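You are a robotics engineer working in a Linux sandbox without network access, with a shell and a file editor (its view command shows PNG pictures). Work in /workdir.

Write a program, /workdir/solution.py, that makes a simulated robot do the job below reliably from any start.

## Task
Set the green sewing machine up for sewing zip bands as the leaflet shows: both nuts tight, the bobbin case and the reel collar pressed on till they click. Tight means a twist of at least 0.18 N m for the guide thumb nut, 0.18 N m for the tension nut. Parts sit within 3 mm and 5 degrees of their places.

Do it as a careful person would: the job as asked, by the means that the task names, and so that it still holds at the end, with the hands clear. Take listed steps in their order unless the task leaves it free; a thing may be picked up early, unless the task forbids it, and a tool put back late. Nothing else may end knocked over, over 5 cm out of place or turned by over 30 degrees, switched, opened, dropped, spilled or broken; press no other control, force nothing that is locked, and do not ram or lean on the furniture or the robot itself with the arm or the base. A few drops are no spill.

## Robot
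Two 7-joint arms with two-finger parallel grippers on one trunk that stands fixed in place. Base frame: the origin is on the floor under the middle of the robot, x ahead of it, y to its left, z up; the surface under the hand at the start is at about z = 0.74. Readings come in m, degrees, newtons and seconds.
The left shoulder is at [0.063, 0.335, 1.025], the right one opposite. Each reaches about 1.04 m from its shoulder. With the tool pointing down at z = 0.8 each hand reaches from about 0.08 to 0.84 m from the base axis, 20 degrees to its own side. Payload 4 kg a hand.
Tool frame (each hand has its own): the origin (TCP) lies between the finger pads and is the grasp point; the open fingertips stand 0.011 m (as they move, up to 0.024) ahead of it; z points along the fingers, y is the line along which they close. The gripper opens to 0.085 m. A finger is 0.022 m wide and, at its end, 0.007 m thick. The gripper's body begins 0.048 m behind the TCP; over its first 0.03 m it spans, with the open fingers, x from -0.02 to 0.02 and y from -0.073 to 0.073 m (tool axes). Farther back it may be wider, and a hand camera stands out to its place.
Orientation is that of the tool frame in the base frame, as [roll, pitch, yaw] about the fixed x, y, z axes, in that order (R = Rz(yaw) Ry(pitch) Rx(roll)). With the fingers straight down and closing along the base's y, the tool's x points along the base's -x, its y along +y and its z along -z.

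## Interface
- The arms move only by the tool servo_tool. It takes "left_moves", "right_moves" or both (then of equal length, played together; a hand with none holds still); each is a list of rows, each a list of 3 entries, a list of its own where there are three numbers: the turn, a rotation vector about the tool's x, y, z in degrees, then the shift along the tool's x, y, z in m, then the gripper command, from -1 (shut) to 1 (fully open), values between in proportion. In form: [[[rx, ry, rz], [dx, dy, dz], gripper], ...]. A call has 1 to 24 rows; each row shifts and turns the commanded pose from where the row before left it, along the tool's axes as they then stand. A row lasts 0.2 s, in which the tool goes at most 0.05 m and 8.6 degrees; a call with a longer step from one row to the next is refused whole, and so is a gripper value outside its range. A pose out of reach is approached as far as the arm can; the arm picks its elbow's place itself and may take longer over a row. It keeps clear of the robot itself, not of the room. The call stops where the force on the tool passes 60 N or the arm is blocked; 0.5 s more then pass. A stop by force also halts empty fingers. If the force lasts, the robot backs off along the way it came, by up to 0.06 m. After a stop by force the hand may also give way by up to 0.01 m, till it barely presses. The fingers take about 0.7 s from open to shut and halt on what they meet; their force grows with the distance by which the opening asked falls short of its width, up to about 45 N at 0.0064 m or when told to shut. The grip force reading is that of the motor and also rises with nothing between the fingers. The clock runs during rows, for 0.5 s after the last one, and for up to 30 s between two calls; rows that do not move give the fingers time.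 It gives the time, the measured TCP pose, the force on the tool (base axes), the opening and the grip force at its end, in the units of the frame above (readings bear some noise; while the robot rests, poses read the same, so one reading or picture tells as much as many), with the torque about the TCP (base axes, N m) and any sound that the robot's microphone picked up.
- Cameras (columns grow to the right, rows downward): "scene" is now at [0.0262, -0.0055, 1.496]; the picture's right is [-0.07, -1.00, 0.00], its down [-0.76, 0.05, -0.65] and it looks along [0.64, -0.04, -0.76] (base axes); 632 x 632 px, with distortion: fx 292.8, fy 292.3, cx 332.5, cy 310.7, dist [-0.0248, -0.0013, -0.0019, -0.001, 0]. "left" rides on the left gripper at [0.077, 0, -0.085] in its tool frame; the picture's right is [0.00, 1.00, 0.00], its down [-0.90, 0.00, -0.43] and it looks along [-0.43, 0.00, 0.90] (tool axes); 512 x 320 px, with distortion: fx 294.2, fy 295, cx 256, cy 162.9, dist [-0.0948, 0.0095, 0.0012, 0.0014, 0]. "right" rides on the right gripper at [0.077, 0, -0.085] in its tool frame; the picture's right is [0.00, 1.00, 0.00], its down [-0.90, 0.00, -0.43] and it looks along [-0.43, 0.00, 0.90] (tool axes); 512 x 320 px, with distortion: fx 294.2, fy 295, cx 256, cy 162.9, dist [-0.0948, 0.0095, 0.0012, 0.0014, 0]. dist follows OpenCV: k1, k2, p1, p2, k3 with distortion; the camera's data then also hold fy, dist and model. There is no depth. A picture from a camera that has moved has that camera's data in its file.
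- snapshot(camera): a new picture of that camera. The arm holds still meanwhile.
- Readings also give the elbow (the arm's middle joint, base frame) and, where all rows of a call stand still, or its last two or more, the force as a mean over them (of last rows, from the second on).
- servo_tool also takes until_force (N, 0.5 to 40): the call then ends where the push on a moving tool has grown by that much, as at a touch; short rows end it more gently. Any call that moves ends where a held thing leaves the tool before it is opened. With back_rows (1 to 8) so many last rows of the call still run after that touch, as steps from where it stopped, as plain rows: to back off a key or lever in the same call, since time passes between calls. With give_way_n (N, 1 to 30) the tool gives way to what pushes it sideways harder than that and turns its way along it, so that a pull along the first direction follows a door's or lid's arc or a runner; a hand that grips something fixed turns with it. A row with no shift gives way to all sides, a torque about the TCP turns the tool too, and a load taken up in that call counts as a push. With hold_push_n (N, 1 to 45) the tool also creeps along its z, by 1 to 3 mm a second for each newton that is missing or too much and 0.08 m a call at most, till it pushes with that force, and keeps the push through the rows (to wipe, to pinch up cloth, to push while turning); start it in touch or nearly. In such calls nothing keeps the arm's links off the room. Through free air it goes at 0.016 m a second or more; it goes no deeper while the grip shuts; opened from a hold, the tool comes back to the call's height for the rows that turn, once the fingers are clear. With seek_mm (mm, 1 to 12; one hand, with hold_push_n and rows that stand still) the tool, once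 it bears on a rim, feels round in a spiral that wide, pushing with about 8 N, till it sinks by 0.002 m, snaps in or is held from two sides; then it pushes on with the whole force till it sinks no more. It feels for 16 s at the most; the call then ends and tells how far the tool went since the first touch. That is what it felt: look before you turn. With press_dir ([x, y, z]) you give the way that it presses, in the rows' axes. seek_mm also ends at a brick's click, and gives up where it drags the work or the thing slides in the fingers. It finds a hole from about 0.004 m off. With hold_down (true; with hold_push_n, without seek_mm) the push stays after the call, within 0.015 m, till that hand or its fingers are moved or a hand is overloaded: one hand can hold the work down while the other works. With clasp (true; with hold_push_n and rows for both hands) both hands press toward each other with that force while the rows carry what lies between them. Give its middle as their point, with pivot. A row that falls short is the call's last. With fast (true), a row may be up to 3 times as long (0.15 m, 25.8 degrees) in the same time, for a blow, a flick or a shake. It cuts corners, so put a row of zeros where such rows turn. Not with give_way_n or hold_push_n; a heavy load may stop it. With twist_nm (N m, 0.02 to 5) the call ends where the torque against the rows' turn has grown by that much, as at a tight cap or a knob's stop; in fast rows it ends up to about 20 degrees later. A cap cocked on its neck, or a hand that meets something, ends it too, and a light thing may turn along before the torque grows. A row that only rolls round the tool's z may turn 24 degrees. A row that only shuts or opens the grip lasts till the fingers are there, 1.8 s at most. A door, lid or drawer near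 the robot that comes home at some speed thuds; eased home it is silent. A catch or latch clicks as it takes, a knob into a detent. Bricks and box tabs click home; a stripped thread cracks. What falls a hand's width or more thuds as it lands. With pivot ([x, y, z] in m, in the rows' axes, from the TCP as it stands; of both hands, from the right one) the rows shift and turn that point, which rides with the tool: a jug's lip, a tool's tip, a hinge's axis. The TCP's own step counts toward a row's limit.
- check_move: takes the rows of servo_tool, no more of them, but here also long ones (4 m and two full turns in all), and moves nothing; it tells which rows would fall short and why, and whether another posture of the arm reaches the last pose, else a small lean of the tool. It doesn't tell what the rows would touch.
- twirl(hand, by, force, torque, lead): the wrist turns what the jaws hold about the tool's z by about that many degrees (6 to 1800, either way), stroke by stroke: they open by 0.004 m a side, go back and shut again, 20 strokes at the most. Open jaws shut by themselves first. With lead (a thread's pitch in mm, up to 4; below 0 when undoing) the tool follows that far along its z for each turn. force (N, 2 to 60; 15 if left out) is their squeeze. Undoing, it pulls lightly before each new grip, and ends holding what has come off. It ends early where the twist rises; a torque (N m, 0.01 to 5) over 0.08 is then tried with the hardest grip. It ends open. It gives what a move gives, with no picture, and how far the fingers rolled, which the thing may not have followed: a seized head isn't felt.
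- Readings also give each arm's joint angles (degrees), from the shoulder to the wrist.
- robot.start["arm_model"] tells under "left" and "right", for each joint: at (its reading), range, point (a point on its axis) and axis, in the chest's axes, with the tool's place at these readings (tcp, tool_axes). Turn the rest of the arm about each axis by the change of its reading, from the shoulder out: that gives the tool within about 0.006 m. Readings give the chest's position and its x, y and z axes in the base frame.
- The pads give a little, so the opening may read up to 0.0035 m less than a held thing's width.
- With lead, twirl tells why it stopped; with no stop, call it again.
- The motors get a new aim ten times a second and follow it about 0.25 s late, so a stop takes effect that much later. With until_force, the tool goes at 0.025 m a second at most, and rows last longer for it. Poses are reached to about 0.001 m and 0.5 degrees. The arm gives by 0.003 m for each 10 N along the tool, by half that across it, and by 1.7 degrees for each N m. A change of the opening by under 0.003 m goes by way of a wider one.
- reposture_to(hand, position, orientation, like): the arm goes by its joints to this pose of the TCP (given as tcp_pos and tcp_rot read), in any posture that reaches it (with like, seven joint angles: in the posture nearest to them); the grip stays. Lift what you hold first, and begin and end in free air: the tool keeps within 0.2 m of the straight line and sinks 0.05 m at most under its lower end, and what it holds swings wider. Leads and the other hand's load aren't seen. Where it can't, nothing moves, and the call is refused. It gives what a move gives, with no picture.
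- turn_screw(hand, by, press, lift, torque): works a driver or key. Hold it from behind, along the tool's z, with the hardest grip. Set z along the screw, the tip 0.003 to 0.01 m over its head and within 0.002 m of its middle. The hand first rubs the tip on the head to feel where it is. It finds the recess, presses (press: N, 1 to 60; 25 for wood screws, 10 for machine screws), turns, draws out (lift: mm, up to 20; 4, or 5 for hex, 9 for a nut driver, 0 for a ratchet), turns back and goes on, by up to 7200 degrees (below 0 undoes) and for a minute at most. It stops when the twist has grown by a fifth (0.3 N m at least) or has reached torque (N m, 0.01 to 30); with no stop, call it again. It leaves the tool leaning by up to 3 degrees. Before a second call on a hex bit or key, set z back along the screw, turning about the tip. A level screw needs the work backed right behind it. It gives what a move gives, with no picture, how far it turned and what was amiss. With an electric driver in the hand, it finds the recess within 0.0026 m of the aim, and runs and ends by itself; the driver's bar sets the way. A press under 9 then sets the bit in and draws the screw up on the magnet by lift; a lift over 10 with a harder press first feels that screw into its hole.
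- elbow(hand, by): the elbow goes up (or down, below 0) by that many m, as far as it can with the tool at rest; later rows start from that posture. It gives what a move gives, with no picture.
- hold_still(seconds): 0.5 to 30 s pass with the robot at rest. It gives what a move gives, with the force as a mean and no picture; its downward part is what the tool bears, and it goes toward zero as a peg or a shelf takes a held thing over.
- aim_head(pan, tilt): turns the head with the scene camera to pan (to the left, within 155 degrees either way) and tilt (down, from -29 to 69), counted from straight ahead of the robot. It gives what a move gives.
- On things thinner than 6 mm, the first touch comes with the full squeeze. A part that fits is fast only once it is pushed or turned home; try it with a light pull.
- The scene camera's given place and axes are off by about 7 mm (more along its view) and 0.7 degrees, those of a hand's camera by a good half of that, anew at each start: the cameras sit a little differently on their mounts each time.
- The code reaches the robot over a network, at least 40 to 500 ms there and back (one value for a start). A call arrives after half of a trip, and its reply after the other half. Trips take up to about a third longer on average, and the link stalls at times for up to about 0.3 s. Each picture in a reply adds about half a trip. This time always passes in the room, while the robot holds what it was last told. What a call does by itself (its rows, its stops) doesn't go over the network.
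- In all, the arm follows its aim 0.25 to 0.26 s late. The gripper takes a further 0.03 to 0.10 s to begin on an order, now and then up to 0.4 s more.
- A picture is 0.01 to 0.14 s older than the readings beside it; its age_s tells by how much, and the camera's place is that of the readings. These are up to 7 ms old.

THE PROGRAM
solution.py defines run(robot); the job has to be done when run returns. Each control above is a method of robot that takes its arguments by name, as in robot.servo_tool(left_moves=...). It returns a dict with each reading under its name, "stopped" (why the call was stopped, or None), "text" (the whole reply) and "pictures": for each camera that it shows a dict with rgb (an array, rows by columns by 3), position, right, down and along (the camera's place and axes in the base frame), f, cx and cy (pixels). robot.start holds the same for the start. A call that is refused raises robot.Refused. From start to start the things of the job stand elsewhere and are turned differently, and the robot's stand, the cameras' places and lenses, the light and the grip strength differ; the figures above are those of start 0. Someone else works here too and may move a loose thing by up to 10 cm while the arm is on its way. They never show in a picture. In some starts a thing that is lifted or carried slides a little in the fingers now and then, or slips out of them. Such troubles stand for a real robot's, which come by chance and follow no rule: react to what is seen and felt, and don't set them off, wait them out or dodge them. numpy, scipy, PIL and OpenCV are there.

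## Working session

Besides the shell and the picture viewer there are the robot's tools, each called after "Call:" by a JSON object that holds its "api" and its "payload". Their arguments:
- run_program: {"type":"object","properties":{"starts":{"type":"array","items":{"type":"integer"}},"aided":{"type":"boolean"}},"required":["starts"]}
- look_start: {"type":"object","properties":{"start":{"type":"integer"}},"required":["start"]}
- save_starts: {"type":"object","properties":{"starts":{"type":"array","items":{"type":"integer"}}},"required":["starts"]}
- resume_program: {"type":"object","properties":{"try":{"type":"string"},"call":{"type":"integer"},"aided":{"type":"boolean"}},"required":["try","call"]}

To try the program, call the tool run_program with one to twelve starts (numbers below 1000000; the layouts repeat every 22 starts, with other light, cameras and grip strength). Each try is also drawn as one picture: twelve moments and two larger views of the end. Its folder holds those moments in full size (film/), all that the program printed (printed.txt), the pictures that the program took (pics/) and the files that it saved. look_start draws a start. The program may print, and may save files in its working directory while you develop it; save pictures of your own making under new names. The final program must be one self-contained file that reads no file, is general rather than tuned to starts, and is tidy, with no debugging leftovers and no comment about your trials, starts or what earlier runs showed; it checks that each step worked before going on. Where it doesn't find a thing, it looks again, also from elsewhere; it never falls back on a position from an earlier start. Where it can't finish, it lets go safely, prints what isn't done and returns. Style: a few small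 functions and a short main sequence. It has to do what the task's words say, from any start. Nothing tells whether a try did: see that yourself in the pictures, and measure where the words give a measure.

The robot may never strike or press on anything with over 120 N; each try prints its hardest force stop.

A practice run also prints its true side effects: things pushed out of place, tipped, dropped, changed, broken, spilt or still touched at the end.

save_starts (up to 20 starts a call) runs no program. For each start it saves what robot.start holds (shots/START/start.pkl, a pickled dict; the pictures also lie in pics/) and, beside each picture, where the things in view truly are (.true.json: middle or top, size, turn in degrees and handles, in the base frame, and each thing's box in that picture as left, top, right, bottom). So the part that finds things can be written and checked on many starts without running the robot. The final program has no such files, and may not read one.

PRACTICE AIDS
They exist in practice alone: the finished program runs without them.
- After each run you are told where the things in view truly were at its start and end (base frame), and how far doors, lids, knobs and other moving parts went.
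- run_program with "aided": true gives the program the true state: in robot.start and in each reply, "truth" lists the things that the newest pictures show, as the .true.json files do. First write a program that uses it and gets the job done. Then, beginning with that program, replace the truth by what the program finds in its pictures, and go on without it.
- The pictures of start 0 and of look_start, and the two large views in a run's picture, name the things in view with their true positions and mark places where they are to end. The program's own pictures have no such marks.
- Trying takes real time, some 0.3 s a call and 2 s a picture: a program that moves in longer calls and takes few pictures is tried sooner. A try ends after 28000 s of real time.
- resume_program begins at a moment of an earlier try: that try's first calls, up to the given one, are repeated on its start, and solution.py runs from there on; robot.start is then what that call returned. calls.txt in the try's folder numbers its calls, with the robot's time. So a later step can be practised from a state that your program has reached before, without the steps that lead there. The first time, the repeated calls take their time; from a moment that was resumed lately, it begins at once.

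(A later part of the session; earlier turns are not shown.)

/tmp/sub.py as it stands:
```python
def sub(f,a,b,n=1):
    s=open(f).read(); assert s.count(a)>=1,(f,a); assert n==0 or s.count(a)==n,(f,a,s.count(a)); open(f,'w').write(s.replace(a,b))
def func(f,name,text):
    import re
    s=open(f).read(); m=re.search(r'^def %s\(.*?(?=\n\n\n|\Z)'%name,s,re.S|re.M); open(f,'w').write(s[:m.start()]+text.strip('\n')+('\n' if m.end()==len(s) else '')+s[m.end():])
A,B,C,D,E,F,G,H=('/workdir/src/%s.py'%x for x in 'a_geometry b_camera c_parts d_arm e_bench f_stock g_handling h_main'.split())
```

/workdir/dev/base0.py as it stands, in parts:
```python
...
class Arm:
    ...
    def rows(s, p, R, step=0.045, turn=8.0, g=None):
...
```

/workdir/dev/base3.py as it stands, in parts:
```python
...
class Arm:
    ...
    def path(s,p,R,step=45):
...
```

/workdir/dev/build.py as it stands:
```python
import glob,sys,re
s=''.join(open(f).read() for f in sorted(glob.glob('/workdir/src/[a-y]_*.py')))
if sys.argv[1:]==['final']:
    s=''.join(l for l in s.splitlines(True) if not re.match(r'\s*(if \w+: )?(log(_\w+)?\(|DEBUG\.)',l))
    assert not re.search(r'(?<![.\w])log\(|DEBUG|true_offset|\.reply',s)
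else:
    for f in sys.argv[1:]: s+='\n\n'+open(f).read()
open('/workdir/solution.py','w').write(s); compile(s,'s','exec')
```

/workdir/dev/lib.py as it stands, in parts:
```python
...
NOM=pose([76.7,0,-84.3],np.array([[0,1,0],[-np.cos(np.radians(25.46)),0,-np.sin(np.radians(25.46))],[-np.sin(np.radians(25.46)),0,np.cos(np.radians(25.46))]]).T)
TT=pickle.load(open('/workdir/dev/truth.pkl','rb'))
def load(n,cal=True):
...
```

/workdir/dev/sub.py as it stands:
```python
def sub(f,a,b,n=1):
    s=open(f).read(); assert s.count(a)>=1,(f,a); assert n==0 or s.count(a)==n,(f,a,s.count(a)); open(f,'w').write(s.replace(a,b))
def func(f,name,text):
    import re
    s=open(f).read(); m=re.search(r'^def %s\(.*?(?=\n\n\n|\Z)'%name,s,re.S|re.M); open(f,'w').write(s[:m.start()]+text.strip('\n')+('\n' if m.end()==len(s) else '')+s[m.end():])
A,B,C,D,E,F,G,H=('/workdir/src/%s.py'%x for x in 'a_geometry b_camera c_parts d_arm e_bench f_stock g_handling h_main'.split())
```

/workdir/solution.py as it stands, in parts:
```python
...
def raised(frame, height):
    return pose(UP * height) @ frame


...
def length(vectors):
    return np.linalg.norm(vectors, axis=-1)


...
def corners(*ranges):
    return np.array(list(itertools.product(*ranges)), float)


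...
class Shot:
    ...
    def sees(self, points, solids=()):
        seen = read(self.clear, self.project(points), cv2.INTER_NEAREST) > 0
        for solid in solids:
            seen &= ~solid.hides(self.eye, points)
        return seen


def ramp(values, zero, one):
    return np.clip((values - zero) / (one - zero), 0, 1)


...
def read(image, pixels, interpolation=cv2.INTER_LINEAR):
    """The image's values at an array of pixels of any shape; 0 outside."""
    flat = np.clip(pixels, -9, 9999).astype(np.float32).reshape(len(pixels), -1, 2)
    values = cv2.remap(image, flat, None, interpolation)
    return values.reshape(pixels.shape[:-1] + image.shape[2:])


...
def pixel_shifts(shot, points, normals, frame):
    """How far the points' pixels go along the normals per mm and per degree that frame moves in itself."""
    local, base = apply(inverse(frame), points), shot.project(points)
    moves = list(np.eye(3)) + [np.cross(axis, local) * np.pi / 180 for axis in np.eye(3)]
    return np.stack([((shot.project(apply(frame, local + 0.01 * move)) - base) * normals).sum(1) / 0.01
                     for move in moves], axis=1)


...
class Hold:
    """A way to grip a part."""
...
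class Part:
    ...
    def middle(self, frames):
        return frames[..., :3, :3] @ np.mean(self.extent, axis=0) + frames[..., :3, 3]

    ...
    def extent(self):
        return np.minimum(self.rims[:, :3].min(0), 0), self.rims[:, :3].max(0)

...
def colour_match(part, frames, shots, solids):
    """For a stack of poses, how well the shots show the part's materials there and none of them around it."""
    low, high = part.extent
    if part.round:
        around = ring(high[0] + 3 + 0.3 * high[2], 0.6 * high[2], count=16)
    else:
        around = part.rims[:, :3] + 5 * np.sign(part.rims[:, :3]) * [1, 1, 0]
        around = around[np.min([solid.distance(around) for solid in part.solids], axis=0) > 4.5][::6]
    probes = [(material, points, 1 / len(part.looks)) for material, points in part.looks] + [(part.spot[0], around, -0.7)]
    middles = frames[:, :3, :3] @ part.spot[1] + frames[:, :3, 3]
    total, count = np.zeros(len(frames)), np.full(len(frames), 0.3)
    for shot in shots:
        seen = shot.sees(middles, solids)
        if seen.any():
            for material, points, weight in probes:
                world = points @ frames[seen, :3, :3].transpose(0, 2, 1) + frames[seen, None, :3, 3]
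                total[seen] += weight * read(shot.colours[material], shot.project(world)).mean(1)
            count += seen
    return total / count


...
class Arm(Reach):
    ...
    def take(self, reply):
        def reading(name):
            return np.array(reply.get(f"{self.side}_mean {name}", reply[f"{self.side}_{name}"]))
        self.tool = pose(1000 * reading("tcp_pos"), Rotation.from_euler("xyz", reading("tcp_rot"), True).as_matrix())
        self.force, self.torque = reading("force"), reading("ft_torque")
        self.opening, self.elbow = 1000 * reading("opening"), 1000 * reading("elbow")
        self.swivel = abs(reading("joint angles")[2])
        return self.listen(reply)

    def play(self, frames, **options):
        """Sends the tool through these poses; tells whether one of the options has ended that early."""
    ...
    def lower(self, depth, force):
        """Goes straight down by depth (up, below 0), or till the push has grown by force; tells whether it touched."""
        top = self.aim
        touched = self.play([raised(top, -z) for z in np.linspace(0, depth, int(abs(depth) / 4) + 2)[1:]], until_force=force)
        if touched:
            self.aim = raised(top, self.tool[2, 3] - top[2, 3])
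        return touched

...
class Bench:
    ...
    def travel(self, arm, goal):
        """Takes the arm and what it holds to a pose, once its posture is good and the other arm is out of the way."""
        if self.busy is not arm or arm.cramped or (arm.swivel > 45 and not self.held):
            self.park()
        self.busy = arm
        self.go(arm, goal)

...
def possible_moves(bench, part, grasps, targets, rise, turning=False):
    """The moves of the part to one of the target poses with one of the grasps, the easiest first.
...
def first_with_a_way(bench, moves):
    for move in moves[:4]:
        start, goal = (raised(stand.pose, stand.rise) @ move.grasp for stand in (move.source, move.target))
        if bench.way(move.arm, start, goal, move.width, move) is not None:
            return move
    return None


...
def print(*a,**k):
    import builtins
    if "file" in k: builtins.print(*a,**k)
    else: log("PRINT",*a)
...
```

```bash
cd /workdir && cat > /tmp/e3.py <<'E'
import sys; sys.path.insert(0,'/workdir/dev')
from sub import *
sub(D,"""        self.swivel = abs(reading("joint angles")[2])
""","""        angles = reading("joint angles")
        self.skew = abs(angles[2]) + 90 * (angles[5] < 0)      # how far the elbow is swung out or the wrist bent back
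""")
sub(E,"arm.swivel","arm.skew",2)
E
python /tmp/e3.py; python dev/build.py final; awk 'length>120 {print FILENAME": "FNR": "$0}' solution.py
```

```text
solution.py: 635:              [Hold(37.2, 6.5, -33.6, yaw) for yaw in (90, 270)] + [Hold(43.6, 1.5, -10.5, yaw, False) for yaw in (0, 180)],
solution.py: 639:              [("brass", corners((-47, -33, -19), (-17, 0, 17), [5])), ("brass", corners((-4, 14, 30, 47), (-7, 7), [4]))],
solution.py: 654:                    looks=[("cream", np.vstack([ring(14, z, count=6) for z in (50, 84)])), ("blue", ring(7.5, 101, count=6))]),
solution.py: 705:                 rows.append(np.c_[pixel_shifts(shot, points, normals, handle), offsets, ramp(strength - askew, 1, 8), shares])
solution.py: 723:     probes = [(material, points, 1 / len(part.looks)) for material, points in part.looks] + [(part.spot[0], around, -0.7)]
solution.py: 821:     views = sorted((shot for shot in shots if shot.sees(middle[None], blinds)[0]), key=lambda s: length(s.eye - middle))[:4]
solution.py: 944:         forearm = [np.c_[wrist + (low_elbow - wrist) * share, np.full(len(frames), 50)] for share in (0.15, 0.3, 0.5, 0.7)]
solution.py: 978:         nodes = np.vstack([nodes, chance.choice(nodes, scatter) + chance.normal(0, [30, 30, 30, 25, 12, 12], (scatter, 6))])
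solution.py: 1089:         touched = self.play([raised(top, -z) for z in np.linspace(0, depth, int(abs(depth) / 4) + 2)[1:]], until_force=force)
solution.py: 1473:     return first_with_a_way(bench, possible_moves(bench, part, grasps, targets, part.seat.approach, part.seat.thread > 0))
solution.py: 1508:     grasps = [(hold.width, hold.grasp(lean)) for hold in part.holds if hold.yaw % 180 == 0 for lean in range(-30, 31, 3)]
```

```bash
cd /workdir && cat > /tmp/e4.py <<'E'
import sys; sys.path.insert(0,'/workdir/dev')
from sub import *
sub(C,"for yaw in (90, 270)] + [Hold(43.6,","for yaw in (90, 270)]\n             + [Hold(43.6,")
sub(C,'''[5])), ("brass", corners((-4,''','''[5])),\n              ("brass", corners((-4,''')
sub(C,'''for z in (50, 84)])), ("blue",''','''for z in (50, 84)])),\n                          ("blue",''')
sub(C,"""                rows.append(np.c_[pixel_shifts(shot, points, normals, handle), offsets, ramp(strength - askew, 1, 8), shares])
""","""                weights = ramp(strength - askew, 1, 8)
                rows.append(np.c_[pixel_shifts(shot, points, normals, handle), offsets, weights, shares])
""")
sub(C,"in part.looks] + [(part.spot[0], around, -0.7)]","in part.looks]\n    probes.append((part.spot[0], around, -0.7))")
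sub(C,"""    views = sorted((shot for shot in shots if shot.sees(middle[None], blinds)[0]), key=lambda s: length(s.eye - middle))[:4]
""","""    views = [shot for shot in shots if shot.sees(middle[None], blinds)[0]]
    views = sorted(views, key=lambda shot: length(shot.eye - middle))[:4]
""")
sub(D,"np.full(len(frames), 50)] for share","np.full(len(frames), 50)]\n                   for share")
sub(D,"""        nodes = np.vstack([nodes, chance.choice(nodes, scatter) + chance.normal(0, [30, 30, 30, 25, 12, 12], (scatter, 6))])
""","""        strays = chance.choice(nodes, scatter) + chance.normal(0, [30, 30, 30, 25, 12, 12], (scatter, 6))
        nodes = np.vstack([nodes, strays])
""")
sub(D,"""        top = self.aim
        touched = self.play([raised(top, -z) for z in np.linspace(0, depth, int(abs(depth) / 4) + 2)[1:]], until_force=force)
""","""        top, depths = self.aim, np.linspace(0, depth, int(abs(depth) / 4) + 2)[1:]
        touched = self.play([raised(top, -z) for z in depths], until_force=force)
""")
sub(G,"""    return first_with_a_way(bench, possible_moves(bench, part, grasps, targets, part.seat.approach, part.seat.thread > 0))
""","""    moves = possible_moves(bench, part, grasps, targets, part.seat.approach, part.seat.thread > 0)
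    return first_with_a_way(bench, moves)
""")
sub(G,"if hold.yaw % 180 == 0 for lean in range","if hold.yaw % 180 == 0\n              for lean in range")
E
python /tmp/e4.py; python dev/build.py final; awk 'length>120' solution.py; wc -l solution.py; python - <<'E'
import ast,builtins,symtable
s=open('/workdir/solution.py').read(); t=ast.parse(s)
top=symtable.symtable(s,'s','exec'); G={x.get_name() for x in top.get_symbols() if x.is_assigned() or x.is_imported() or x.is_namespace()}
used=set()
def walk(tb):
    for x in tb.get_symbols():
        if x.is_referenced() and (x.is_global() or tb is top): used.add(x.get_name())
        if tb.get_type()=='function' and x.is_local() and not x.is_referenced() and x.get_name() not in('_','self','.0') and not any(x.get_name() in [f for f in c.get_frees()] for c in tb.get_children() if c.get_type()=='function'): print('unused local',tb.get_name(),x.get_name())
    for c in tb.get_children(): walk(c)
walk(top)
print('undefined',used-G-set(dir(builtins))); print('unused',G-used)
attrs={n.attr for n in ast.walk(t) if isinstance(n,ast.Attribute) and isinstance(n.ctx,ast.Load)}
for c in [n for n in t.body if isinstance(n,ast.ClassDef)]:
    for n in c.body:
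        nm=n.name if isinstance(n,ast.FunctionDef) else n.target.id if isinstance(n,ast.AnnAssign) else None
        if nm and nm not in attrs and not nm.startswith('__'): print('unused member',c.name,nm)
print({n.attr for n in ast.walk(t) if isinstance(n,ast.Attribute) and isinstance(n.ctx,ast.Store)}-attrs)
E
grep -nE "truth|start [0-9]|trial|run 0|pickle|open\(" solution.py
```

```text
1867 solution.py
unused local edges count
unused local hand_spheres face
unused local hand_spheres tip
unused local hand_spheres elbow
unused local hand_spheres knuckle
unused local pixel_shifts normals
unused local pixel_shifts local
unused local pixel_shifts base
unused local machine_edges radius
unused local machine_edges aside
unused local machine_edges side
unused local at frame
unused local rims probes
unused local edges probes
unused local edges across
unused local colour_match low
unused local room low_elbow
unused local backdrop machine
unused local backdrop grid
unused local __init__ robot
unused local solids without
unused local look_at point
unused local look_at slant
unused local look_at options
unused local allot bench
unused local allot shots
unused local allot places
unused local best_sighting enough
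unused local plan_aside hold
unused local plan_aside rests
unused local plan_aside spot
unused local empty_hand lie
unused local empty_hand spot
unused local neighbours part
unused local neighbours frame
undefined set()
unused {'run'}
set()
```

```bash
cd /workdir && python - <<'E'
import sys; sys.path.insert(0,'/workdir/dev')
from sub import *
sub(C,"    low, high = part.extent\n    if part.round:","    high = part.extent[1]\n    if part.round:")
E
python dev/build.py final && cp solution.py dev/final_v1.py
```

```text
(no output)
```

Call:
{"api": "run_program", "payload": {"starts": [110,111,112,113,114,115,116,117,118,119,120,121]}}

```text
start 110: the program ran to its end; ended at 1801 s after 837 calls; force stops 0; side effects: none; picture: runs/048_start110/film.png
truly, at the start (base frame, m): large bobbin middle [0.466, 0.311, 0.761], turned -93.0 degrees; bay cover plate middle [0.629, 0.422, 0.747], turned -84.0 degrees; zip guide middle [0.826, -0.108, 0.747], turned -148.0 degrees; tension disc middle [0.512, -0.429, 0.759], turned -104.0 degrees; tension disc middle [0.496, -0.495, 0.759], turned -104.0 degrees; tension spring middle [0.524, 0.368, 0.749], turned 90.0 degrees; cone dish middle [0.647, -0.468, 0.761], turned -104.0 degrees; small thread cone middle [0.791, -0.474, 0.791], turned 84.0 degrees; zip reel middle [0.73, 0.063, 0.755], turned -177.0 degrees; bobbin case middle [0.472, 0.14, 0.746], turned -14.0 degrees; guide thumb nut middle [0.526, -0.291, 0.758], turned 103.0 degrees; tension nut middle [0.453, 0.085, 0.748], turned 75.0 degrees; reel collar middle [0.546, 0.22, 0.754], turned -20.0 degrees; parts block middle [0.534, 0.274, 0.748], turned -93.0 degrees
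truly, at the end (base frame, m): bay cover plate middle [0.592, 0.048, 0.78], turned -89.0 degrees; zip guide middle [0.526, -0.047, 0.783], turned -90.0 degrees; tension disc middle [0.601, -0.085, 0.954], turned 34.0 degrees; tension disc middle [0.603, -0.085, 0.961], turned -64.0 degrees; cone dish middle [0.607, -0.302, 0.761], turned -53.0 degrees; small thread cone middle [0.606, -0.302, 0.811], turned 118.0 degrees; zip reel middle [0.553, 0.142, 0.769], turned -56.0 degrees; guide thumb nut middle [0.527, -0.084, 0.789], turned -50.0 degrees; tension nut middle [0.602, -0.085, 0.991], turned 23.0 degrees; reel collar middle [0.552, 0.142, 0.791], turned 139.0 degrees; brass thumb nut middle [0.587, 0.775, 0.86], turned -90.0 degrees; scrap tray middle [0.567, 0.57, 0.752], turned -90.0 degrees; parts block middle [0.572, -0.48, 0.748], turned -104.0 degrees; seat spring middle [0.587, 0.775, 0.821], turned -90.0 degrees; mounting bar middle [0.587, 0.86, 0.862], turned -90.0 degrees; parts block middle [0.538, 0.271, 0.748], turned -94.0 degrees
bobbin case: it slipped out of the fingers
guide thumb nut: bears a twist of 0.31 N m
tension nut: bears a twist of 0.27 N m
zip reel: it does not go onto its seat
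All parts are in place.

start 111: the program ran to its end; ended at 1870 s after 877 calls; force stops 0; side effects: none; picture: runs/048_start111/film.png
truly, at the start (base frame, m): large bobbin middle [0.577, 0.365, 0.761], turned -90.0 degrees; bay cover plate middle [0.757, 0.468, 0.747], turned -114.0 degrees; zip guide middle [0.832, -0.423, 0.747], turned -130.0 degrees; tension disc middle [0.577, -0.357, 0.759], turned -90.0 degrees; tension disc middle [0.577, -0.425, 0.759], turned -90.0 degrees; tension spring middle [0.586, 0.312, 0.757], turned -109.0 degrees; cone dish middle [0.717, -0.362, 0.761], turned -90.0 degrees; small thread cone middle [0.882, -0.197, 0.791], turned -41.0 degrees; zip reel middle [0.488, 0.067, 0.755], turned -179.0 degrees; bobbin case middle [0.587, 0.253, 0.751], turned -134.0 degrees; guide thumb nut middle [0.439, -0.405, 0.748], turned 69.0 degrees; tension nut middle [0.743, 0.203, 0.751], turned -103.0 degrees; reel collar middle [0.655, 0.189, 0.756], turned -152.0 degrees
truly, at the end (base frame, m): bay cover plate middle [0.641, 0.098, 0.78], turned -90.0 degrees; zip guide middle [0.577, 0.004, 0.783], turned -90.0 degrees; tension disc middle [0.652, -0.035, 0.954], turned 71.0 degrees; tension disc middle [0.652, -0.035, 0.961], turned 71.0 degrees; tension spring middle [0.651, -0.035, 0.974], turned -38.0 degrees; cone dish middle [0.656, -0.252, 0.761], turned -20.0 degrees; small thread cone middle [0.657, -0.252, 0.811], turned 21.0 degrees; zip reel middle [0.602, 0.192, 0.769], turned 103.0 degrees; guide thumb nut middle [0.577, -0.034, 0.789], turned -48.0 degrees; tension nut middle [0.652, -0.035, 0.991], turned -111.0 degrees; reel collar middle [0.602, 0.192, 0.791], turned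 47.0 degrees; scrap tray middle [0.617, 0.62, 0.752], turned -90.0 degrees; seat spring middle [0.637, 0.825, 0.821], turned -90.0 degrees; parts block middle [0.647, -0.392, 0.748], turned -90.0 degrees
bobbin case: the fingers have no proper hold of it
bobbin case: something is in the way of the fingers
guide thumb nut: bears a twist of 0.30 N m
tension nut: bears a twist of 0.28 N m
All parts are in place.

start 112: the program ran to its end; ended at 2648 s after 1002 calls; force stops 0; side effects: none; picture: runs/048_start112/film.png
truly, at the start (base frame, m): large bobbin middle [0.577, 0.415, 0.761], turned -90.0 degrees; bay cover plate middle [0.468, 0.425, 0.747], turned 3.0 degrees; zip guide middle [0.622, -0.21, 0.757], turned -151.0 degrees; tension disc middle [0.488, -0.329, 0.759], turned -98.0 degrees; tension disc middle [0.479, -0.397, 0.759], turned -98.0 degrees; tension spring middle [0.59, 0.482, 0.749], turned 46.0 degrees; cone dish middle [0.626, -0.353, 0.761], turned -98.0 degrees; small thread cone middle [0.488, -0.177, 0.791], turned -130.0 degrees; zip reel middle [0.71, 0.524, 0.755], turned -20.0 degrees; bobbin case middle [0.516, 0.027, 0.746], turned 30.0 degrees; tension nut middle [0.498, 0.327, 0.748], turned 108.0 degrees; reel collar middle [0.794, 0.089, 0.746], turned -169.0 degrees
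truly, at the end (base frame, m): bay cover plate middle [0.642, 0.148, 0.78], turned -90.0 degrees; zip guide middle [0.577, 0.055, 0.783], turned -90.0 degrees; tension disc middle [0.651, 0.015, 0.954], turned 62.0 degrees; tension disc middle [0.652, 0.015, 0.961], turned 71.0 degrees; cone dish middle [0.658, -0.201, 0.761], turned -49.0 degrees; small thread cone middle [0.657, -0.203, 0.811], turned -158.0 degrees; zip reel middle [0.601, 0.242, 0.769], turned 150.0 degrees; guide thumb nut middle [0.577, 0.016, 0.789], turned -54.0 degrees; tension nut middle [0.652, 0.015, 0.991], turned -151.0 degrees; reel collar middle [0.602, 0.242, 0.791], turned -69.0 degrees; scrap tray middle [0.617, 0.67, 0.752], turned -90.0 degrees; parts block middle [0.553, -0.373, 0.748], turned -98.0 degrees; folded yellow t-shirt middle [0.489, -0.875, 0.771], turned -89.0 degrees; parts block middle [0.647, 0.382, 0.748], turned -90.0 degrees; folded yellow t-shirt middle [0.492, -0.87, 0.75], turned -91.0 degrees
bay cover plate: it slides off its seat
guide thumb nut: bears a twist of 0.28 N m
tension nut: bears a twist of 0.27 N m
All parts are in place.

start 113: the program ran to its end; ended at 1558 s after 769 calls; force stops 0; side effects: none; picture: runs/048_start113/film.png
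truly, at the start (base frame, m): large bobbin middle [0.537, 0.36, 0.761], turned -93.0 degrees; bay cover plate middle [0.699, 0.26, 0.755], turned -79.0 degrees; zip guide middle [0.711, -0.566, 0.747], turned 161.0 degrees; tension disc middle [0.522, -0.404, 0.759], turned -87.0 degrees; tension disc middle [0.526, -0.472, 0.759], turned -87.0 degrees; tension spring middle [0.512, 0.191, 0.749], turned 83.0 degrees; cone dish middle [0.662, -0.401, 0.761], turned -87.0 degrees; small thread cone middle [0.804, -0.208, 0.791], turned 36.0 degrees; zip reel middle [0.747, 0.097, 0.755], turned -16.0 degrees; bobbin case middle [0.439, 0.195, 0.746], turned 31.0 degrees; guide thumb nut middle [0.874, -0.234, 0.748], turned -59.0 degrees; tension nut middle [0.439, 0.066, 0.748], turned -73.0 degrees; reel collar middle [0.599, 0.122, 0.756], turned 143.0 degrees; parts block middle [0.605, 0.324, 0.748], turned -93.0 degrees
truly, at the end (base frame, m): bay cover plate middle [0.591, 0.049, 0.78], turned -90.0 degrees; zip guide middle [0.527, -0.046, 0.783], turned -90.0 degrees; tension disc middle [0.602, -0.086, 0.961], turned -6.0 degrees; cone dish middle [0.606, -0.303, 0.761], turned -24.0 degrees; small thread cone middle [0.606, -0.303, 0.811], turned 57.0 degrees; zip reel middle [0.551, 0.143, 0.769], turned 66.0 degrees; guide thumb nut middle [0.527, -0.084, 0.789], turned 157.0 degrees; tension nut middle [0.602, -0.085, 0.991], turned -122.0 degrees; reel collar middle [0.552, 0.142, 0.791], turned -42.0 degrees; brass thumb nut middle [0.587, 0.775, 0.86], turned -90.0 degrees; scrap tray middle [0.567, 0.57, 0.752], turned -90.0 degrees; seat spring middle [0.587, 0.775, 0.821], turned -90.0 degrees; parts block middle [0.594, -0.435, 0.748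], turned -87.0 degrees; mounting bar middle [0.587, 0.86, 0.862], turned -90.0 degrees; parts block middle [0.605, 0.324, 0.748], turned -93.0 degrees
zip guide: it is no longer where it was seen
guide thumb nut: bears a twist of 0.28 N m
tension nut: bears a twist of 0.29 N m
All parts are in place.

start 114: the program ran to its end; ended at 1826 s after 913 calls; force stops 0; side effects: none; picture: runs/048_start114/film.png
truly, at the start (base frame, m): large bobbin middle [0.577, 0.365, 0.761], turned -90.0 degrees; bay cover plate middle [0.474, 0.27, 0.747], turned -41.0 degrees; zip guide middle [0.411, -0.321, 0.747], turned 132.0 degrees; tension disc middle [0.577, -0.357, 0.759], turned -90.0 degrees; tension disc middle [0.577, -0.425, 0.759], turned -90.0 degrees; tension spring middle [0.675, 0.21, 0.759], turned 167.0 degrees; cone dish middle [0.717, -0.362, 0.761], turned -90.0 degrees; small thread cone middle [0.905, -0.317, 0.791], turned -55.0 degrees; zip reel middle [0.78, 0.075, 0.755], turned 18.0 degrees; bobbin case middle [0.709, 0.43, 0.746], turned -88.0 degrees; guide thumb nut middle [0.469, -0.072, 0.748], turned 146.0 degrees; tension nut middle [0.748, 0.339, 0.756], turned 92.0 degrees; reel collar middle [0.788, 0.243, 0.746], turned -29.0 degrees
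truly, at the end (base frame, m): bay cover plate middle [0.642, 0.098, 0.78], turned -90.0 degrees; zip guide middle [0.576, 0.004, 0.783], turned -90.0 degrees; tension disc middle [0.653, -0.035, 0.954], turned 64.0 degrees; tension disc middle [0.653, -0.036, 0.961], turned -55.0 degrees; tension spring middle [0.651, -0.036, 0.974], turned -131.0 degrees; cone dish middle [0.656, -0.252, 0.761], turned -57.0 degrees; small thread cone middle [0.656, -0.252, 0.811], turned 31.0 degrees; zip reel middle [0.603, 0.192, 0.769], turned 113.0 degrees; guide thumb nut middle [0.577, -0.034, 0.789], turned 142.0 degrees; tension nut middle [0.652, -0.035, 0.991], turned 109.0 degrees; reel collar middle [0.602, 0.192, 0.791], turned 150.0 degrees; scrap tray middle [0.617, 0.62, 0.752], turned -90.0 degrees; brass thumb nut middle [0.637, 0.825, 0.86], turned -90.0 degrees; seat spring middle [0.637, 0.825, 0.821], turned -90.0 degrees; parts block middle [0.647, -0.392, 0.748], turned -90.0 degrees
bobbin case: the fingers have no proper hold of it
bay cover plate: it slipped out of the fingers
guide thumb nut: bears a twist of 0.31 N m
tension disc: it slipped out of the fingers
tension nut: bears a twist of 0.28 N m
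reel collar: it slipped out of the fingers
reel collar: it does not click this way up
All parts are in place.

start 115: the program ran to its end; ended at 1582 s after 776 calls; force stops 0; side effects: none; picture: runs/048_start115/film.png
truly, at the start (base frame, m): large bobbin middle [0.502, 0.457, 0.761], turned -91.0 degrees; bay cover plate middle [0.653, 0.249, 0.757], turned -161.0 degrees; zip guide middle [0.699, -0.442, 0.754], turned -149.0 degrees; tension disc middle [0.528, -0.363, 0.759], turned -79.0 degrees; tension disc middle [0.541, -0.43, 0.759], turned -79.0 degrees; tension spring middle [0.459, 0.119, 0.749], turned -102.0 degrees; cone dish middle [0.667, -0.342, 0.761], turned -79.0 degrees; small thread cone middle [0.827, -0.117, 0.791], turned 23.0 degrees; zip reel middle [0.829, 0.016, 0.755], turned 50.0 degrees; bobbin case middle [0.757, 0.372, 0.746], turned 113.0 degrees; guide thumb nut middle [0.624, -0.219, 0.758], turned -129.0 degrees; tension nut middle [0.485, 0.315, 0.748], turned 17.0 degrees; reel collar middle [0.763, 0.477, 0.746], turned -87.0 degrees
truly, at the end (base frame, m): bay cover plate middle [0.593, 0.148, 0.78], turned -90.0 degrees; zip guide middle [0.527, 0.054, 0.783], turned -90.0 degrees; tension disc middle [0.602, 0.015, 0.961], turned 86.0 degrees; tension disc middle [0.601, 0.015, 0.954], turned 84.0 degrees; tension spring middle [0.602, 0.014, 0.974], turned 14.0 degrees; cone dish middle [0.606, -0.202, 0.761], turned -32.0 degrees; small thread cone middle [0.607, -0.202, 0.811], turned 154.0 degrees; zip reel middle [0.553, 0.241, 0.769], turned 137.0 degrees; guide thumb nut middle [0.527, 0.016, 0.789], turned 100.0 degrees; tension nut middle [0.602, 0.015, 0.991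], turned 136.0 degrees; reel collar middle [0.552, 0.242, 0.791], turned 120.0 degrees; scrap tray middle [0.567, 0.67, 0.752], turned -90.0 degrees; parts block middle [0.572, 0.423, 0.748], turned -91.0 degrees; parts block middle [0.604, -0.384, 0.748], turned -79.0 degrees; folded yellow t-shirt middle [0.439, -0.875, 0.771], turned -89.0 degrees; seat spring middle [0.587, 0.875, 0.821], turned -90.0 degrees
guide thumb nut: bears a twist of 0.25 N m
tension nut: bears a twist of 0.26 N m
All parts are in place.

start 116: the program ran to its end; ended at 1860 s after 789 calls; force stops 0; side effects: none; picture: runs/048_start116/film.png
truly, at the start (base frame, m): large bobbin middle [0.568, 0.387, 0.761], turned -99.0 degrees; bay cover plate middle [0.7, 0.409, 0.754], turned 51.0 degrees; zip guide middle [0.464, -0.537, 0.747], turned -144.0 degrees; tension disc middle [0.526, -0.352, 0.759], turned -88.0 degrees; tension disc middle [0.528, -0.42, 0.759], turned -88.0 degrees; tension spring middle [0.702, 0.09, 0.749], turned 41.0 degrees; cone dish middle [0.666, -0.352, 0.761], turned -88.0 degrees; small thread cone middle [0.593, -0.535, 0.791], turned 77.0 degrees; bobbin case middle [0.602, 0.196, 0.756], turned 9.0 degrees; guide thumb nut middle [0.858, -0.126, 0.748], turned -144.0 degrees; tension nut middle [0.662, 0.178, 0.758], turned -28.0 degrees; reel collar middle [0.387, 0.109, 0.746], turned -14.0 degrees; parts block middle [0.597, -0.385, 0.748], turned -88.0 degrees; parts block middle [0.633, 0.344, 0.748], turned -99.0 degrees
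truly, at the end (base frame, m): bay cover plate middle [0.592, 0.098, 0.78], turned -90.0 degrees; zip guide middle [0.527, 0.005, 0.783], turned -90.0 degrees; tension disc middle [0.603, -0.035, 0.961], turned 52.0 degrees; tension disc middle [0.602, -0.035, 0.954], turned 52.0 degrees; tension spring middle [0.602, -0.036, 0.974], turned 101.0 degrees; cone dish middle [0.607, -0.252, 0.761], turned -39.0 degrees; small thread cone middle [0.608, -0.253, 0.811], turned 114.0 degrees; zip reel middle [0.552, 0.192, 0.769], turned -50.0 degrees; guide thumb nut middle [0.527, -0.034, 0.789], turned 124.0 degrees; tension nut middle [0.602, -0.035, 0.991], turned 70.0 degrees; reel collar middle [0.552, 0.192, 0.791], turned 26.0 degrees; scrap tray middle [0.567, 0.62, 0.752], turned -90.0 degrees; parts block middle [0.597, -0.385, 0.748], turned -88.0 degrees; parts block middle [0.633, 0.344, 0.748], turned -99.0 degrees
guide thumb nut: bears a twist of 0.31 N m
tension spring: it is no longer where it was seen
tension nut: bears a twist of 0.28 N m
All parts are in place.

start 117: the program ran to its end; ended at 2186 s after 987 calls; force stops 0; side effects: none; picture: runs/048_start117/film.png
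truly, at the start (base frame, m): large bobbin middle [0.554, 0.317, 0.761], turned -94.0 degrees; bay cover plate middle [0.73, 0.303, 0.755], turned -30.0 degrees; zip guide middle [0.512, -0.314, 0.757], turned 93.0 degrees; tension disc middle [0.501, -0.421, 0.759], turned -93.0 degrees; tension disc middle [0.497, -0.488, 0.759], turned -93.0 degrees; tension spring middle [0.485, 0.38, 0.749], turned -79.0 degrees; cone dish middle [0.64, -0.433, 0.761], turned -93.0 degrees; small thread cone middle [0.785, -0.316, 0.791], turned -132.0 degrees; bobbin case middle [0.739, 0.073, 0.746], turned -162.0 degrees; guide thumb nut middle [0.796, -0.475, 0.748], turned -170.0 degrees; tension nut middle [0.402, 0.243, 0.748], turned 133.0 degrees; reel collar middle [0.624, 0.12, 0.756], turned 87.0 degrees
truly, at the end (base frame, m): bay cover plate middle [0.592, 0.048, 0.78], turned -90.0 degrees; zip guide middle [0.527, -0.047, 0.783], turned -90.0 degrees; tension disc middle [0.601, -0.086, 0.961], turned 145.0 degrees; tension disc middle [0.601, -0.086, 0.954], turned 134.0 degrees; tension spring middle [0.602, -0.086, 0.974], turned 109.0 degrees; cone dish middle [0.607, -0.303, 0.761], turned -34.0 degrees; small thread cone middle [0.606, -0.303, 0.811], turned -82.0 degrees; zip reel middle [0.551, 0.143, 0.769], turned -76.0 degrees; guide thumb nut middle [0.527, -0.084, 0.789], turned -140.0 degrees; tension nut middle [0.602, -0.085, 0.991], turned 82.0 degrees; reel collar middle [0.552, 0.142, 0.791], turned 86.0 degrees; scrap tray middle [0.567, 0.57, 0.752], turned -90.0 degrees; parts block middle [0.569, -0.459, 0.748], turned -93.0 degrees
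guide thumb nut: bears a twist of 0.31 N m
tension disc: the fingers have no proper hold of it
tension spring: it slipped out of the fingers
tension nut: bears a twist of 0.28 N m
zip reel: it slipped out of the fingers
All parts are in place.

start 118: the program ran to its end; ended at 1740 s after 778 calls; force stops 0; side effects: none; picture: runs/048_start118/film.png
truly, at the start (base frame, m): large bobbin middle [0.507, 0.299, 0.761], turned -90.0 degrees; bay cover plate middle [0.699, 0.32, 0.753], turned 37.0 degrees; zip guide middle [0.726, -0.325, 0.747], turned -99.0 degrees; tension disc middle [0.452, -0.407, 0.759], turned -101.0 degrees; tension disc middle [0.438, -0.474, 0.759], turned -101.0 degrees; tension spring middle [0.474, 0.378, 0.749], turned 8.0 degrees; cone dish middle [0.588, -0.44, 0.761], turned -101.0 degrees; small thread cone middle [0.771, -0.066, 0.791], turned 50.0 degrees; zip reel middle [0.774, -0.215, 0.755], turned 15.0 degrees; bobbin case middle [0.428, -0.01, 0.746], turned -124.0 degrees; guide thumb nut middle [0.547, -0.299, 0.758], turned 158.0 degrees; tension nut middle [0.643, 0.402, 0.748], turned -21.0 degrees; reel collar middle [0.427, 0.352, 0.746], turned 66.0 degrees
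truly, at the end (base frame, m): bay cover plate middle [0.591, 0.049, 0.78], turned -90.0 degrees; zip guide middle [0.527, -0.047, 0.783], turned -90.0 degrees; tension disc middle [0.602, -0.084, 0.954], turned 54.0 degrees; tension disc middle [0.602, -0.085, 0.961], turned 77.0 degrees; tension spring middle [0.602, -0.085, 0.974], turned 83.0 degrees; cone dish middle [0.607, -0.302, 0.761], turned -56.0 degrees; small thread cone middle [0.607, -0.303, 0.811], turned 64.0 degrees; zip reel middle [0.552, 0.142, 0.769], turned 71.0 degrees; guide thumb nut middle [0.527, -0.084, 0.789], turned -174.0 degrees; tension nut middle [0.602, -0.085, 0.991], turned 30.0 degrees; reel collar middle [0.552, 0.142, 0.791], turned 82.0 degrees; brass thumb nut middle [0.587, 0.775, 0.86], turned -90.0 degrees; parts block middle [0.513, -0.455, 0.748], turned -101.0 degrees; scrap tray middle [0.567, 0.57, 0.752], turned -90.0 degrees; seat spring middle [0.587, 0.775, 0.821], turned -90.0 degrees; mounting bar middle [0.587, 0.86, 0.862], turned -90.0 degrees
guide thumb nut: bears a twist of 0.28 N m
tension nut: bears a twist of 0.29 N m
All parts are in place.

start 119: the program ran to its end; ended at 1597 s after 750 calls; force stops 0; side effects: none; picture: runs/048_start119/film.png
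truly, at the start (base frame, m): large bobbin middle [0.491, 0.424, 0.761], turned -83.0 degrees; bay cover plate middle [0.73, 0.347, 0.747], turned 92.0 degrees; tension disc middle [0.527, -0.307, 0.759], turned -90.0 degrees; tension disc middle [0.527, -0.375, 0.759], turned -90.0 degrees; tension spring middle [0.453, 0.233, 0.749], turned -108.0 degrees; cone dish middle [0.667, -0.312, 0.761], turned -90.0 degrees; small thread cone middle [0.536, -0.493, 0.791], turned 33.0 degrees; zip reel middle [0.763, 0.079, 0.755], turned -10.0 degrees; bobbin case middle [0.505, 0.305, 0.746], turned 148.0 degrees; guide thumb nut middle [0.405, -0.306, 0.748], turned -18.0 degrees; tension nut middle [0.729, 0.183, 0.748], turned -103.0 degrees; reel collar middle [0.593, 0.424, 0.754], turned 172.0 degrees; parts block middle [0.597, -0.342, 0.748], turned -90.0 degrees
truly, at the end (base frame, m): bay cover plate middle [0.593, 0.149, 0.78], turned -90.0 degrees; zip guide middle [0.528, 0.055, 0.783], turned -90.0 degrees; tension disc middle [0.603, 0.015, 0.954], turned 66.0 degrees; tension disc middle [0.603, 0.015, 0.961], turned 77.0 degrees; tension spring middle [0.601, 0.015, 0.974], turned 3.0 degrees; cone dish middle [0.608, -0.201, 0.761], turned -42.0 degrees; small thread cone middle [0.607, -0.203, 0.811], turned 58.0 degrees; zip reel middle [0.552, 0.241, 0.769], turned -73.0 degrees; guide thumb nut middle [0.527, 0.016, 0.789], turned 4.0 degrees; tension nut middle [0.602, 0.015, 0.991], turned 123.0 degrees; reel collar middle [0.552, 0.242, 0.791], turned -12.0 degrees; scrap tray middle [0.567, 0.67, 0.752], turned -90.0 degrees; parts block middle [0.564, 0.4, 0.748], turned -83.0 degrees; folded yellow t-shirt middle [0.439, -0.875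, 0.771], turned -89.0 degrees; parts block middle [0.597, -0.342, 0.748], turned -90.0 degrees; folded yellow t-shirt middle [0.442, -0.87, 0.75], turned -91.0 degrees
bay cover plate: it is no longer where it was seen
guide thumb nut: bears a twist of 0.28 N m
tension nut: bears a twist of 0.29 N m
cone dish: it slipped out of the fingers
All parts are in place.

start 120: the program ran to its end; ended at 1830 s after 925 calls; force stops 0; side effects: none; picture: runs/048_start120/film.png
truly, at the start (base frame, m): large bobbin middle [0.556, 0.308, 0.761], turned -93.0 degrees; bay cover plate middle [0.728, 0.282, 0.755], turned 4.0 degrees; tension disc middle [0.574, -0.437, 0.759], turned -100.0 degrees; tension disc middle [0.563, -0.504, 0.759], turned -100.0 degrees; tension spring middle [0.577, 0.361, 0.749], turned 89.0 degrees; cone dish middle [0.712, -0.465, 0.761], turned -100.0 degrees; small thread cone middle [0.417, -0.361, 0.791], turned 49.0 degrees; zip reel middle [0.784, -0.024, 0.755], turned 177.0 degrees; bobbin case middle [0.435, 0.182, 0.746], turned -145.0 degrees; guide thumb nut middle [0.6, -0.383, 0.748], turned 159.0 degrees; tension nut middle [0.336, 0.26, 0.748], turned -7.0 degrees; reel collar middle [0.445, -0.077, 0.746], turned -80.0 degrees
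truly, at the end (base frame, m): bay cover plate middle [0.593, 0.048, 0.78], turned -90.0 degrees; zip guide middle [0.527, -0.047, 0.783], turned -90.0 degrees; tension disc middle [0.603, -0.086, 0.954], turned -20.0 degrees; tension disc middle [0.602, -0.086, 0.961], turned -16.0 degrees; tension spring middle [0.601, -0.085, 0.974], turned 167.0 degrees; cone dish middle [0.606, -0.301, 0.761], turned -21.0 degrees; small thread cone middle [0.606, -0.303, 0.811], turned 68.0 degrees; zip reel middle [0.551, 0.142, 0.769], turned -44.0 degrees; guide thumb nut middle [0.527, -0.084, 0.789], turned -13.0 degrees; tension nut middle [0.602, -0.085, 0.991], turned -58.0 degrees; reel collar middle [0.552, 0.142, 0.791], turned 40.0 degrees; brass thumb nut middle [0.587, 0.775, 0.86], turned -90.0 degrees; scrap tray middle [0.567, 0.57, 0.752], turned -90.0 degrees; seat spring middle [0.587, 0.775, 0.821], turned -90.0 degrees; parts block middle [0.638, -0.483, 0.748], turned -100.0 degrees; mounting bar middle [0.587, 0.86, 0.862], turned -90.0 degrees
guide thumb nut: bears a twist of 0.21 N m
tension nut: bears a twist of 0.29 N m
All parts are in place.

start 121: the program ran to its end; ended at 1916 s after 932 calls; force stops 0; side effects: none; picture: runs/048_start121/film.png
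truly, at the start (base frame, m): large bobbin middle [0.577, 0.415, 0.761], turned -90.0 degrees; bay cover plate middle [0.459, 0.198, 0.747], turned -22.0 degrees; zip guide middle [0.79, -0.158, 0.747], turned 89.0 degrees; tension disc middle [0.545, -0.383, 0.759], turned -70.0 degrees; tension disc middle [0.568, -0.446, 0.759], turned -70.0 degrees; tension spring middle [0.532, 0.102, 0.749], turned 27.0 degrees; cone dish middle [0.678, -0.339, 0.761], turned -70.0 degrees; small thread cone middle [0.482, -0.042, 0.791], turned -124.0 degrees; bobbin case middle [0.662, 0.47, 0.746], turned 90.0 degrees; guide thumb nut middle [0.821, -0.249, 0.748], turned 48.0 degrees; tension nut middle [0.733, 0.292, 0.751], turned 16.0 degrees; reel collar middle [0.535, 0.223, 0.753], turned 20.0 degrees
truly, at the end (base frame, m): bay cover plate middle [0.642, 0.148, 0.78], turned -90.0 degrees; zip guide middle [0.577, 0.055, 0.783], turned -90.0 degrees; tension disc middle [0.653, 0.016, 0.954], turned 90.0 degrees; tension disc middle [0.652, 0.016, 0.961], turned 115.0 degrees; tension spring middle [0.652, 0.015, 0.974], turned 36.0 degrees; cone dish middle [0.657, -0.202, 0.761], turned -10.0 degrees; small thread cone middle [0.656, -0.202, 0.811], turned -158.0 degrees; zip reel middle [0.602, 0.242, 0.769], turned 178.0 degrees; guide thumb nut middle [0.577, 0.016, 0.789], turned 141.0 degrees; tension nut middle [0.652, 0.015, 0.991], turned -66.0 degrees; reel collar middle [0.602, 0.242, 0.791], turned 91.0 degrees; scrap tray middle [0.617, 0.67, 0.752], turned -90.0 degrees; parts block middle [0.622, -0.391, 0.748], turned -70.0 degrees; folded yellow t-shirt middle [0.489, -0.875, 0.771], turned -89.0 degrees; parts block middle [0.644, 0.385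, 0.748], turned -88.0 degrees; folded yellow t-shirt middle [0.492, -0.87, 0.75], turned -91.0 degrees
bobbin case: the fingers have no proper hold of it
zip guide: it slipped out of the fingers
zip guide: it slipped out of the fingers
guide thumb nut: it meets nothing on its seat
guide thumb nut: bears a twist of 0.31 N m
tension nut: bears a twist of 0.29 N m
All parts are in place.
```

View /workdir/runs/048_start113/film.png

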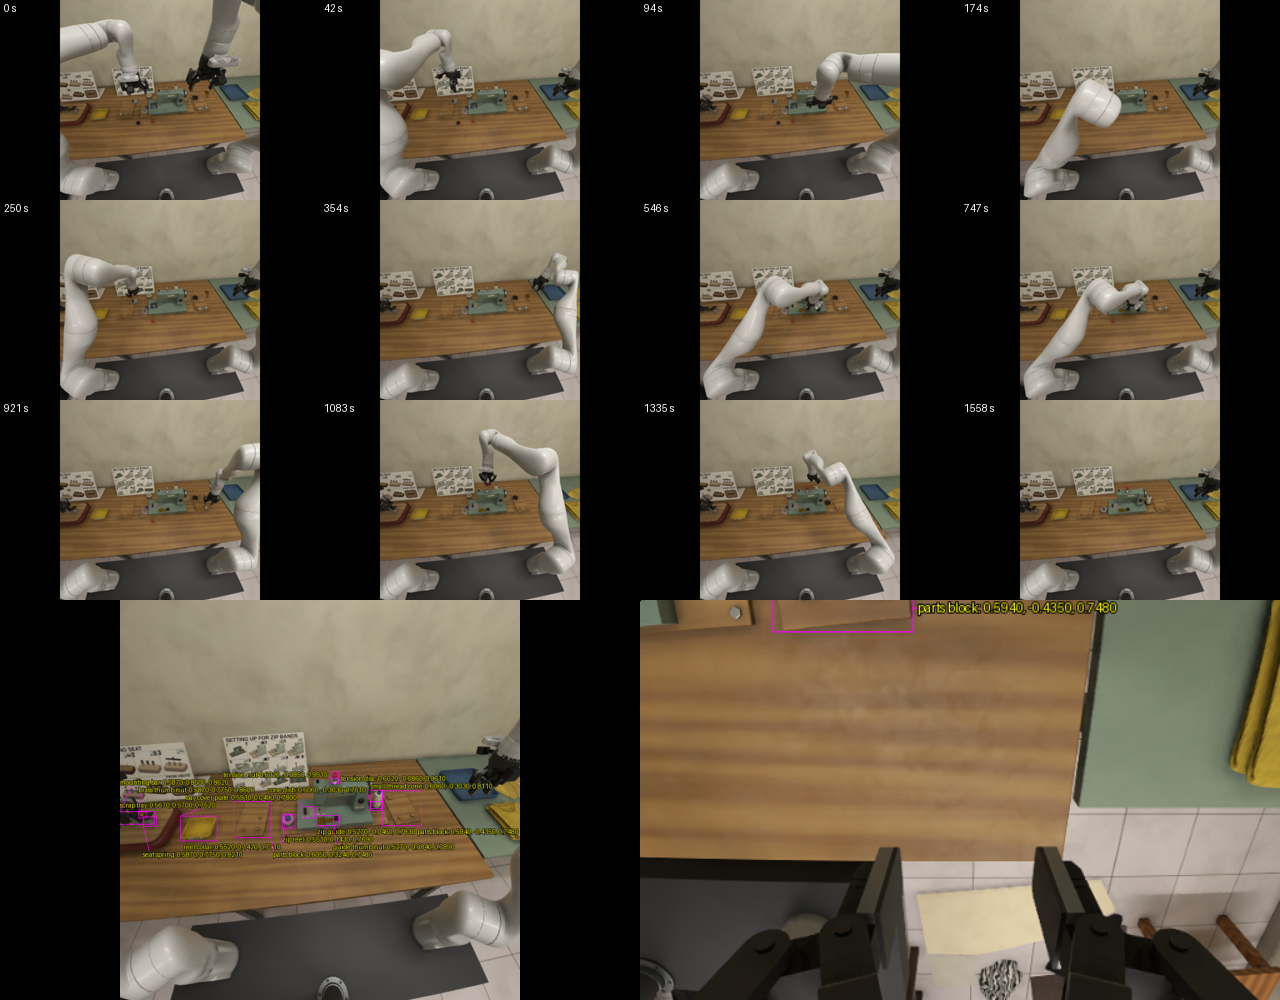

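```bash
cd /workdir; ls runs/048_start120 runs/048_start120/film; ls runs/048_start120/pics | wc -l;  ls runs/048_start120/pics | tail; head -c 1500 runs/048_start120/calls.txt; echo; sed -n 330,336p runs/048_start120/calls.txt | cut -c1-400
```

```text
runs/048_start120:
calls.txt
film
film.png
pics
printed.txt
solution.py

runs/048_start120/film:
00_0s.png
01_51s.png
02_90s.png
03_181s.png
04_291s.png
05_448s.png
06_619s.png
07_855s.png
08_1055s.png
09_1306s.png
10_1527s.png
11_1830s.png
188
957_left.json
957_left.png
962_left.json
962_left.png
965_left.json
965_left.png
973_left.json
973_left.png
986_left.json
986_left.png
1 6.2 s reposture_to
2 12.9 s reposture_to
3 15.3 s servo_tool
4 16.4 s hold_still
5 16.7 s snapshot
6 19.0 s servo_tool
7 20.2 s hold_still
8 20.3 s snapshot
9 22.7 s servo_tool
10 23.8 s hold_still
11 23.9 s snapshot
12 26.3 s servo_tool
13 27.5 s hold_still
14 27.7 s snapshot
15 30.0 s servo_tool
16 31.1 s hold_still
17 31.3 s snapshot
18 34.4 s servo_tool
19 35.5 s hold_still
20 35.6 s snapshot
21 38.2 s servo_tool
22 39.4 s hold_still
23 39.5 s snapshot
24 44.2 s servo_tool
25 45.4 s hold_still
26 45.5 s snapshot
27 50.0 s servo_tool
28 51.2 s hold_still
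29 51.3 s snapshot
30 55.8 s servo_tool
31 57.0 s hold_still
32 57.1 s snapshot
33 61.6 s servo_tool
34 63.3 s reposture_to
35 65.5 s servo_tool
36 66.7 s hold_still
37 66.8 s snapshot
38 69.1 s servo_tool
39 70.2 s hold_still
40 70.4 s snapshot
41 72.7 s servo_tool
42 73.8 s hold_still
43 74.0 s snapshot
44 76.3 s servo_tool
45 77.4 s hold_still
46 77.5 s snapshot
47 79.9 s servo_tool
48 81.0 s hold_still
49 81.2 s snapshot
50 84.3 s servo_tool
51 85.4 s hold_still
52 85.5 s snapshot
53 88.1 s servo_tool
54 89.2 s hold_still
55 89.5 s snapshot
56 94.3 s servo_tool
57 95.4 s hold_still
58 95.5 s snapshot
59 100.0 s servo_tool
60 101.2 s hold_still
61 101.3 s snapshot
62 105.8 s servo_tool
63 107.0 s hold_still
64 107.1 s snapshot
65 141.4 s servo_tool
66 143.2 s reposture_to
67 147.8 s servo_tool
68 149.1 s elbow
69 150.2 s hold_still
70 150.4 s snapshot
71 154.6 s servo_tool
72 155.7 s hold_still
73 155.8 s snapshot
74 
330 768.3 s servo_tool
331 769.1 s servo_tool
332 770.4 s servo_tool
333 772.6 s servo_tool
334 773.9 s servo_tool
335 776.3 s servo_tool
336 777.1 s servo_tool
```

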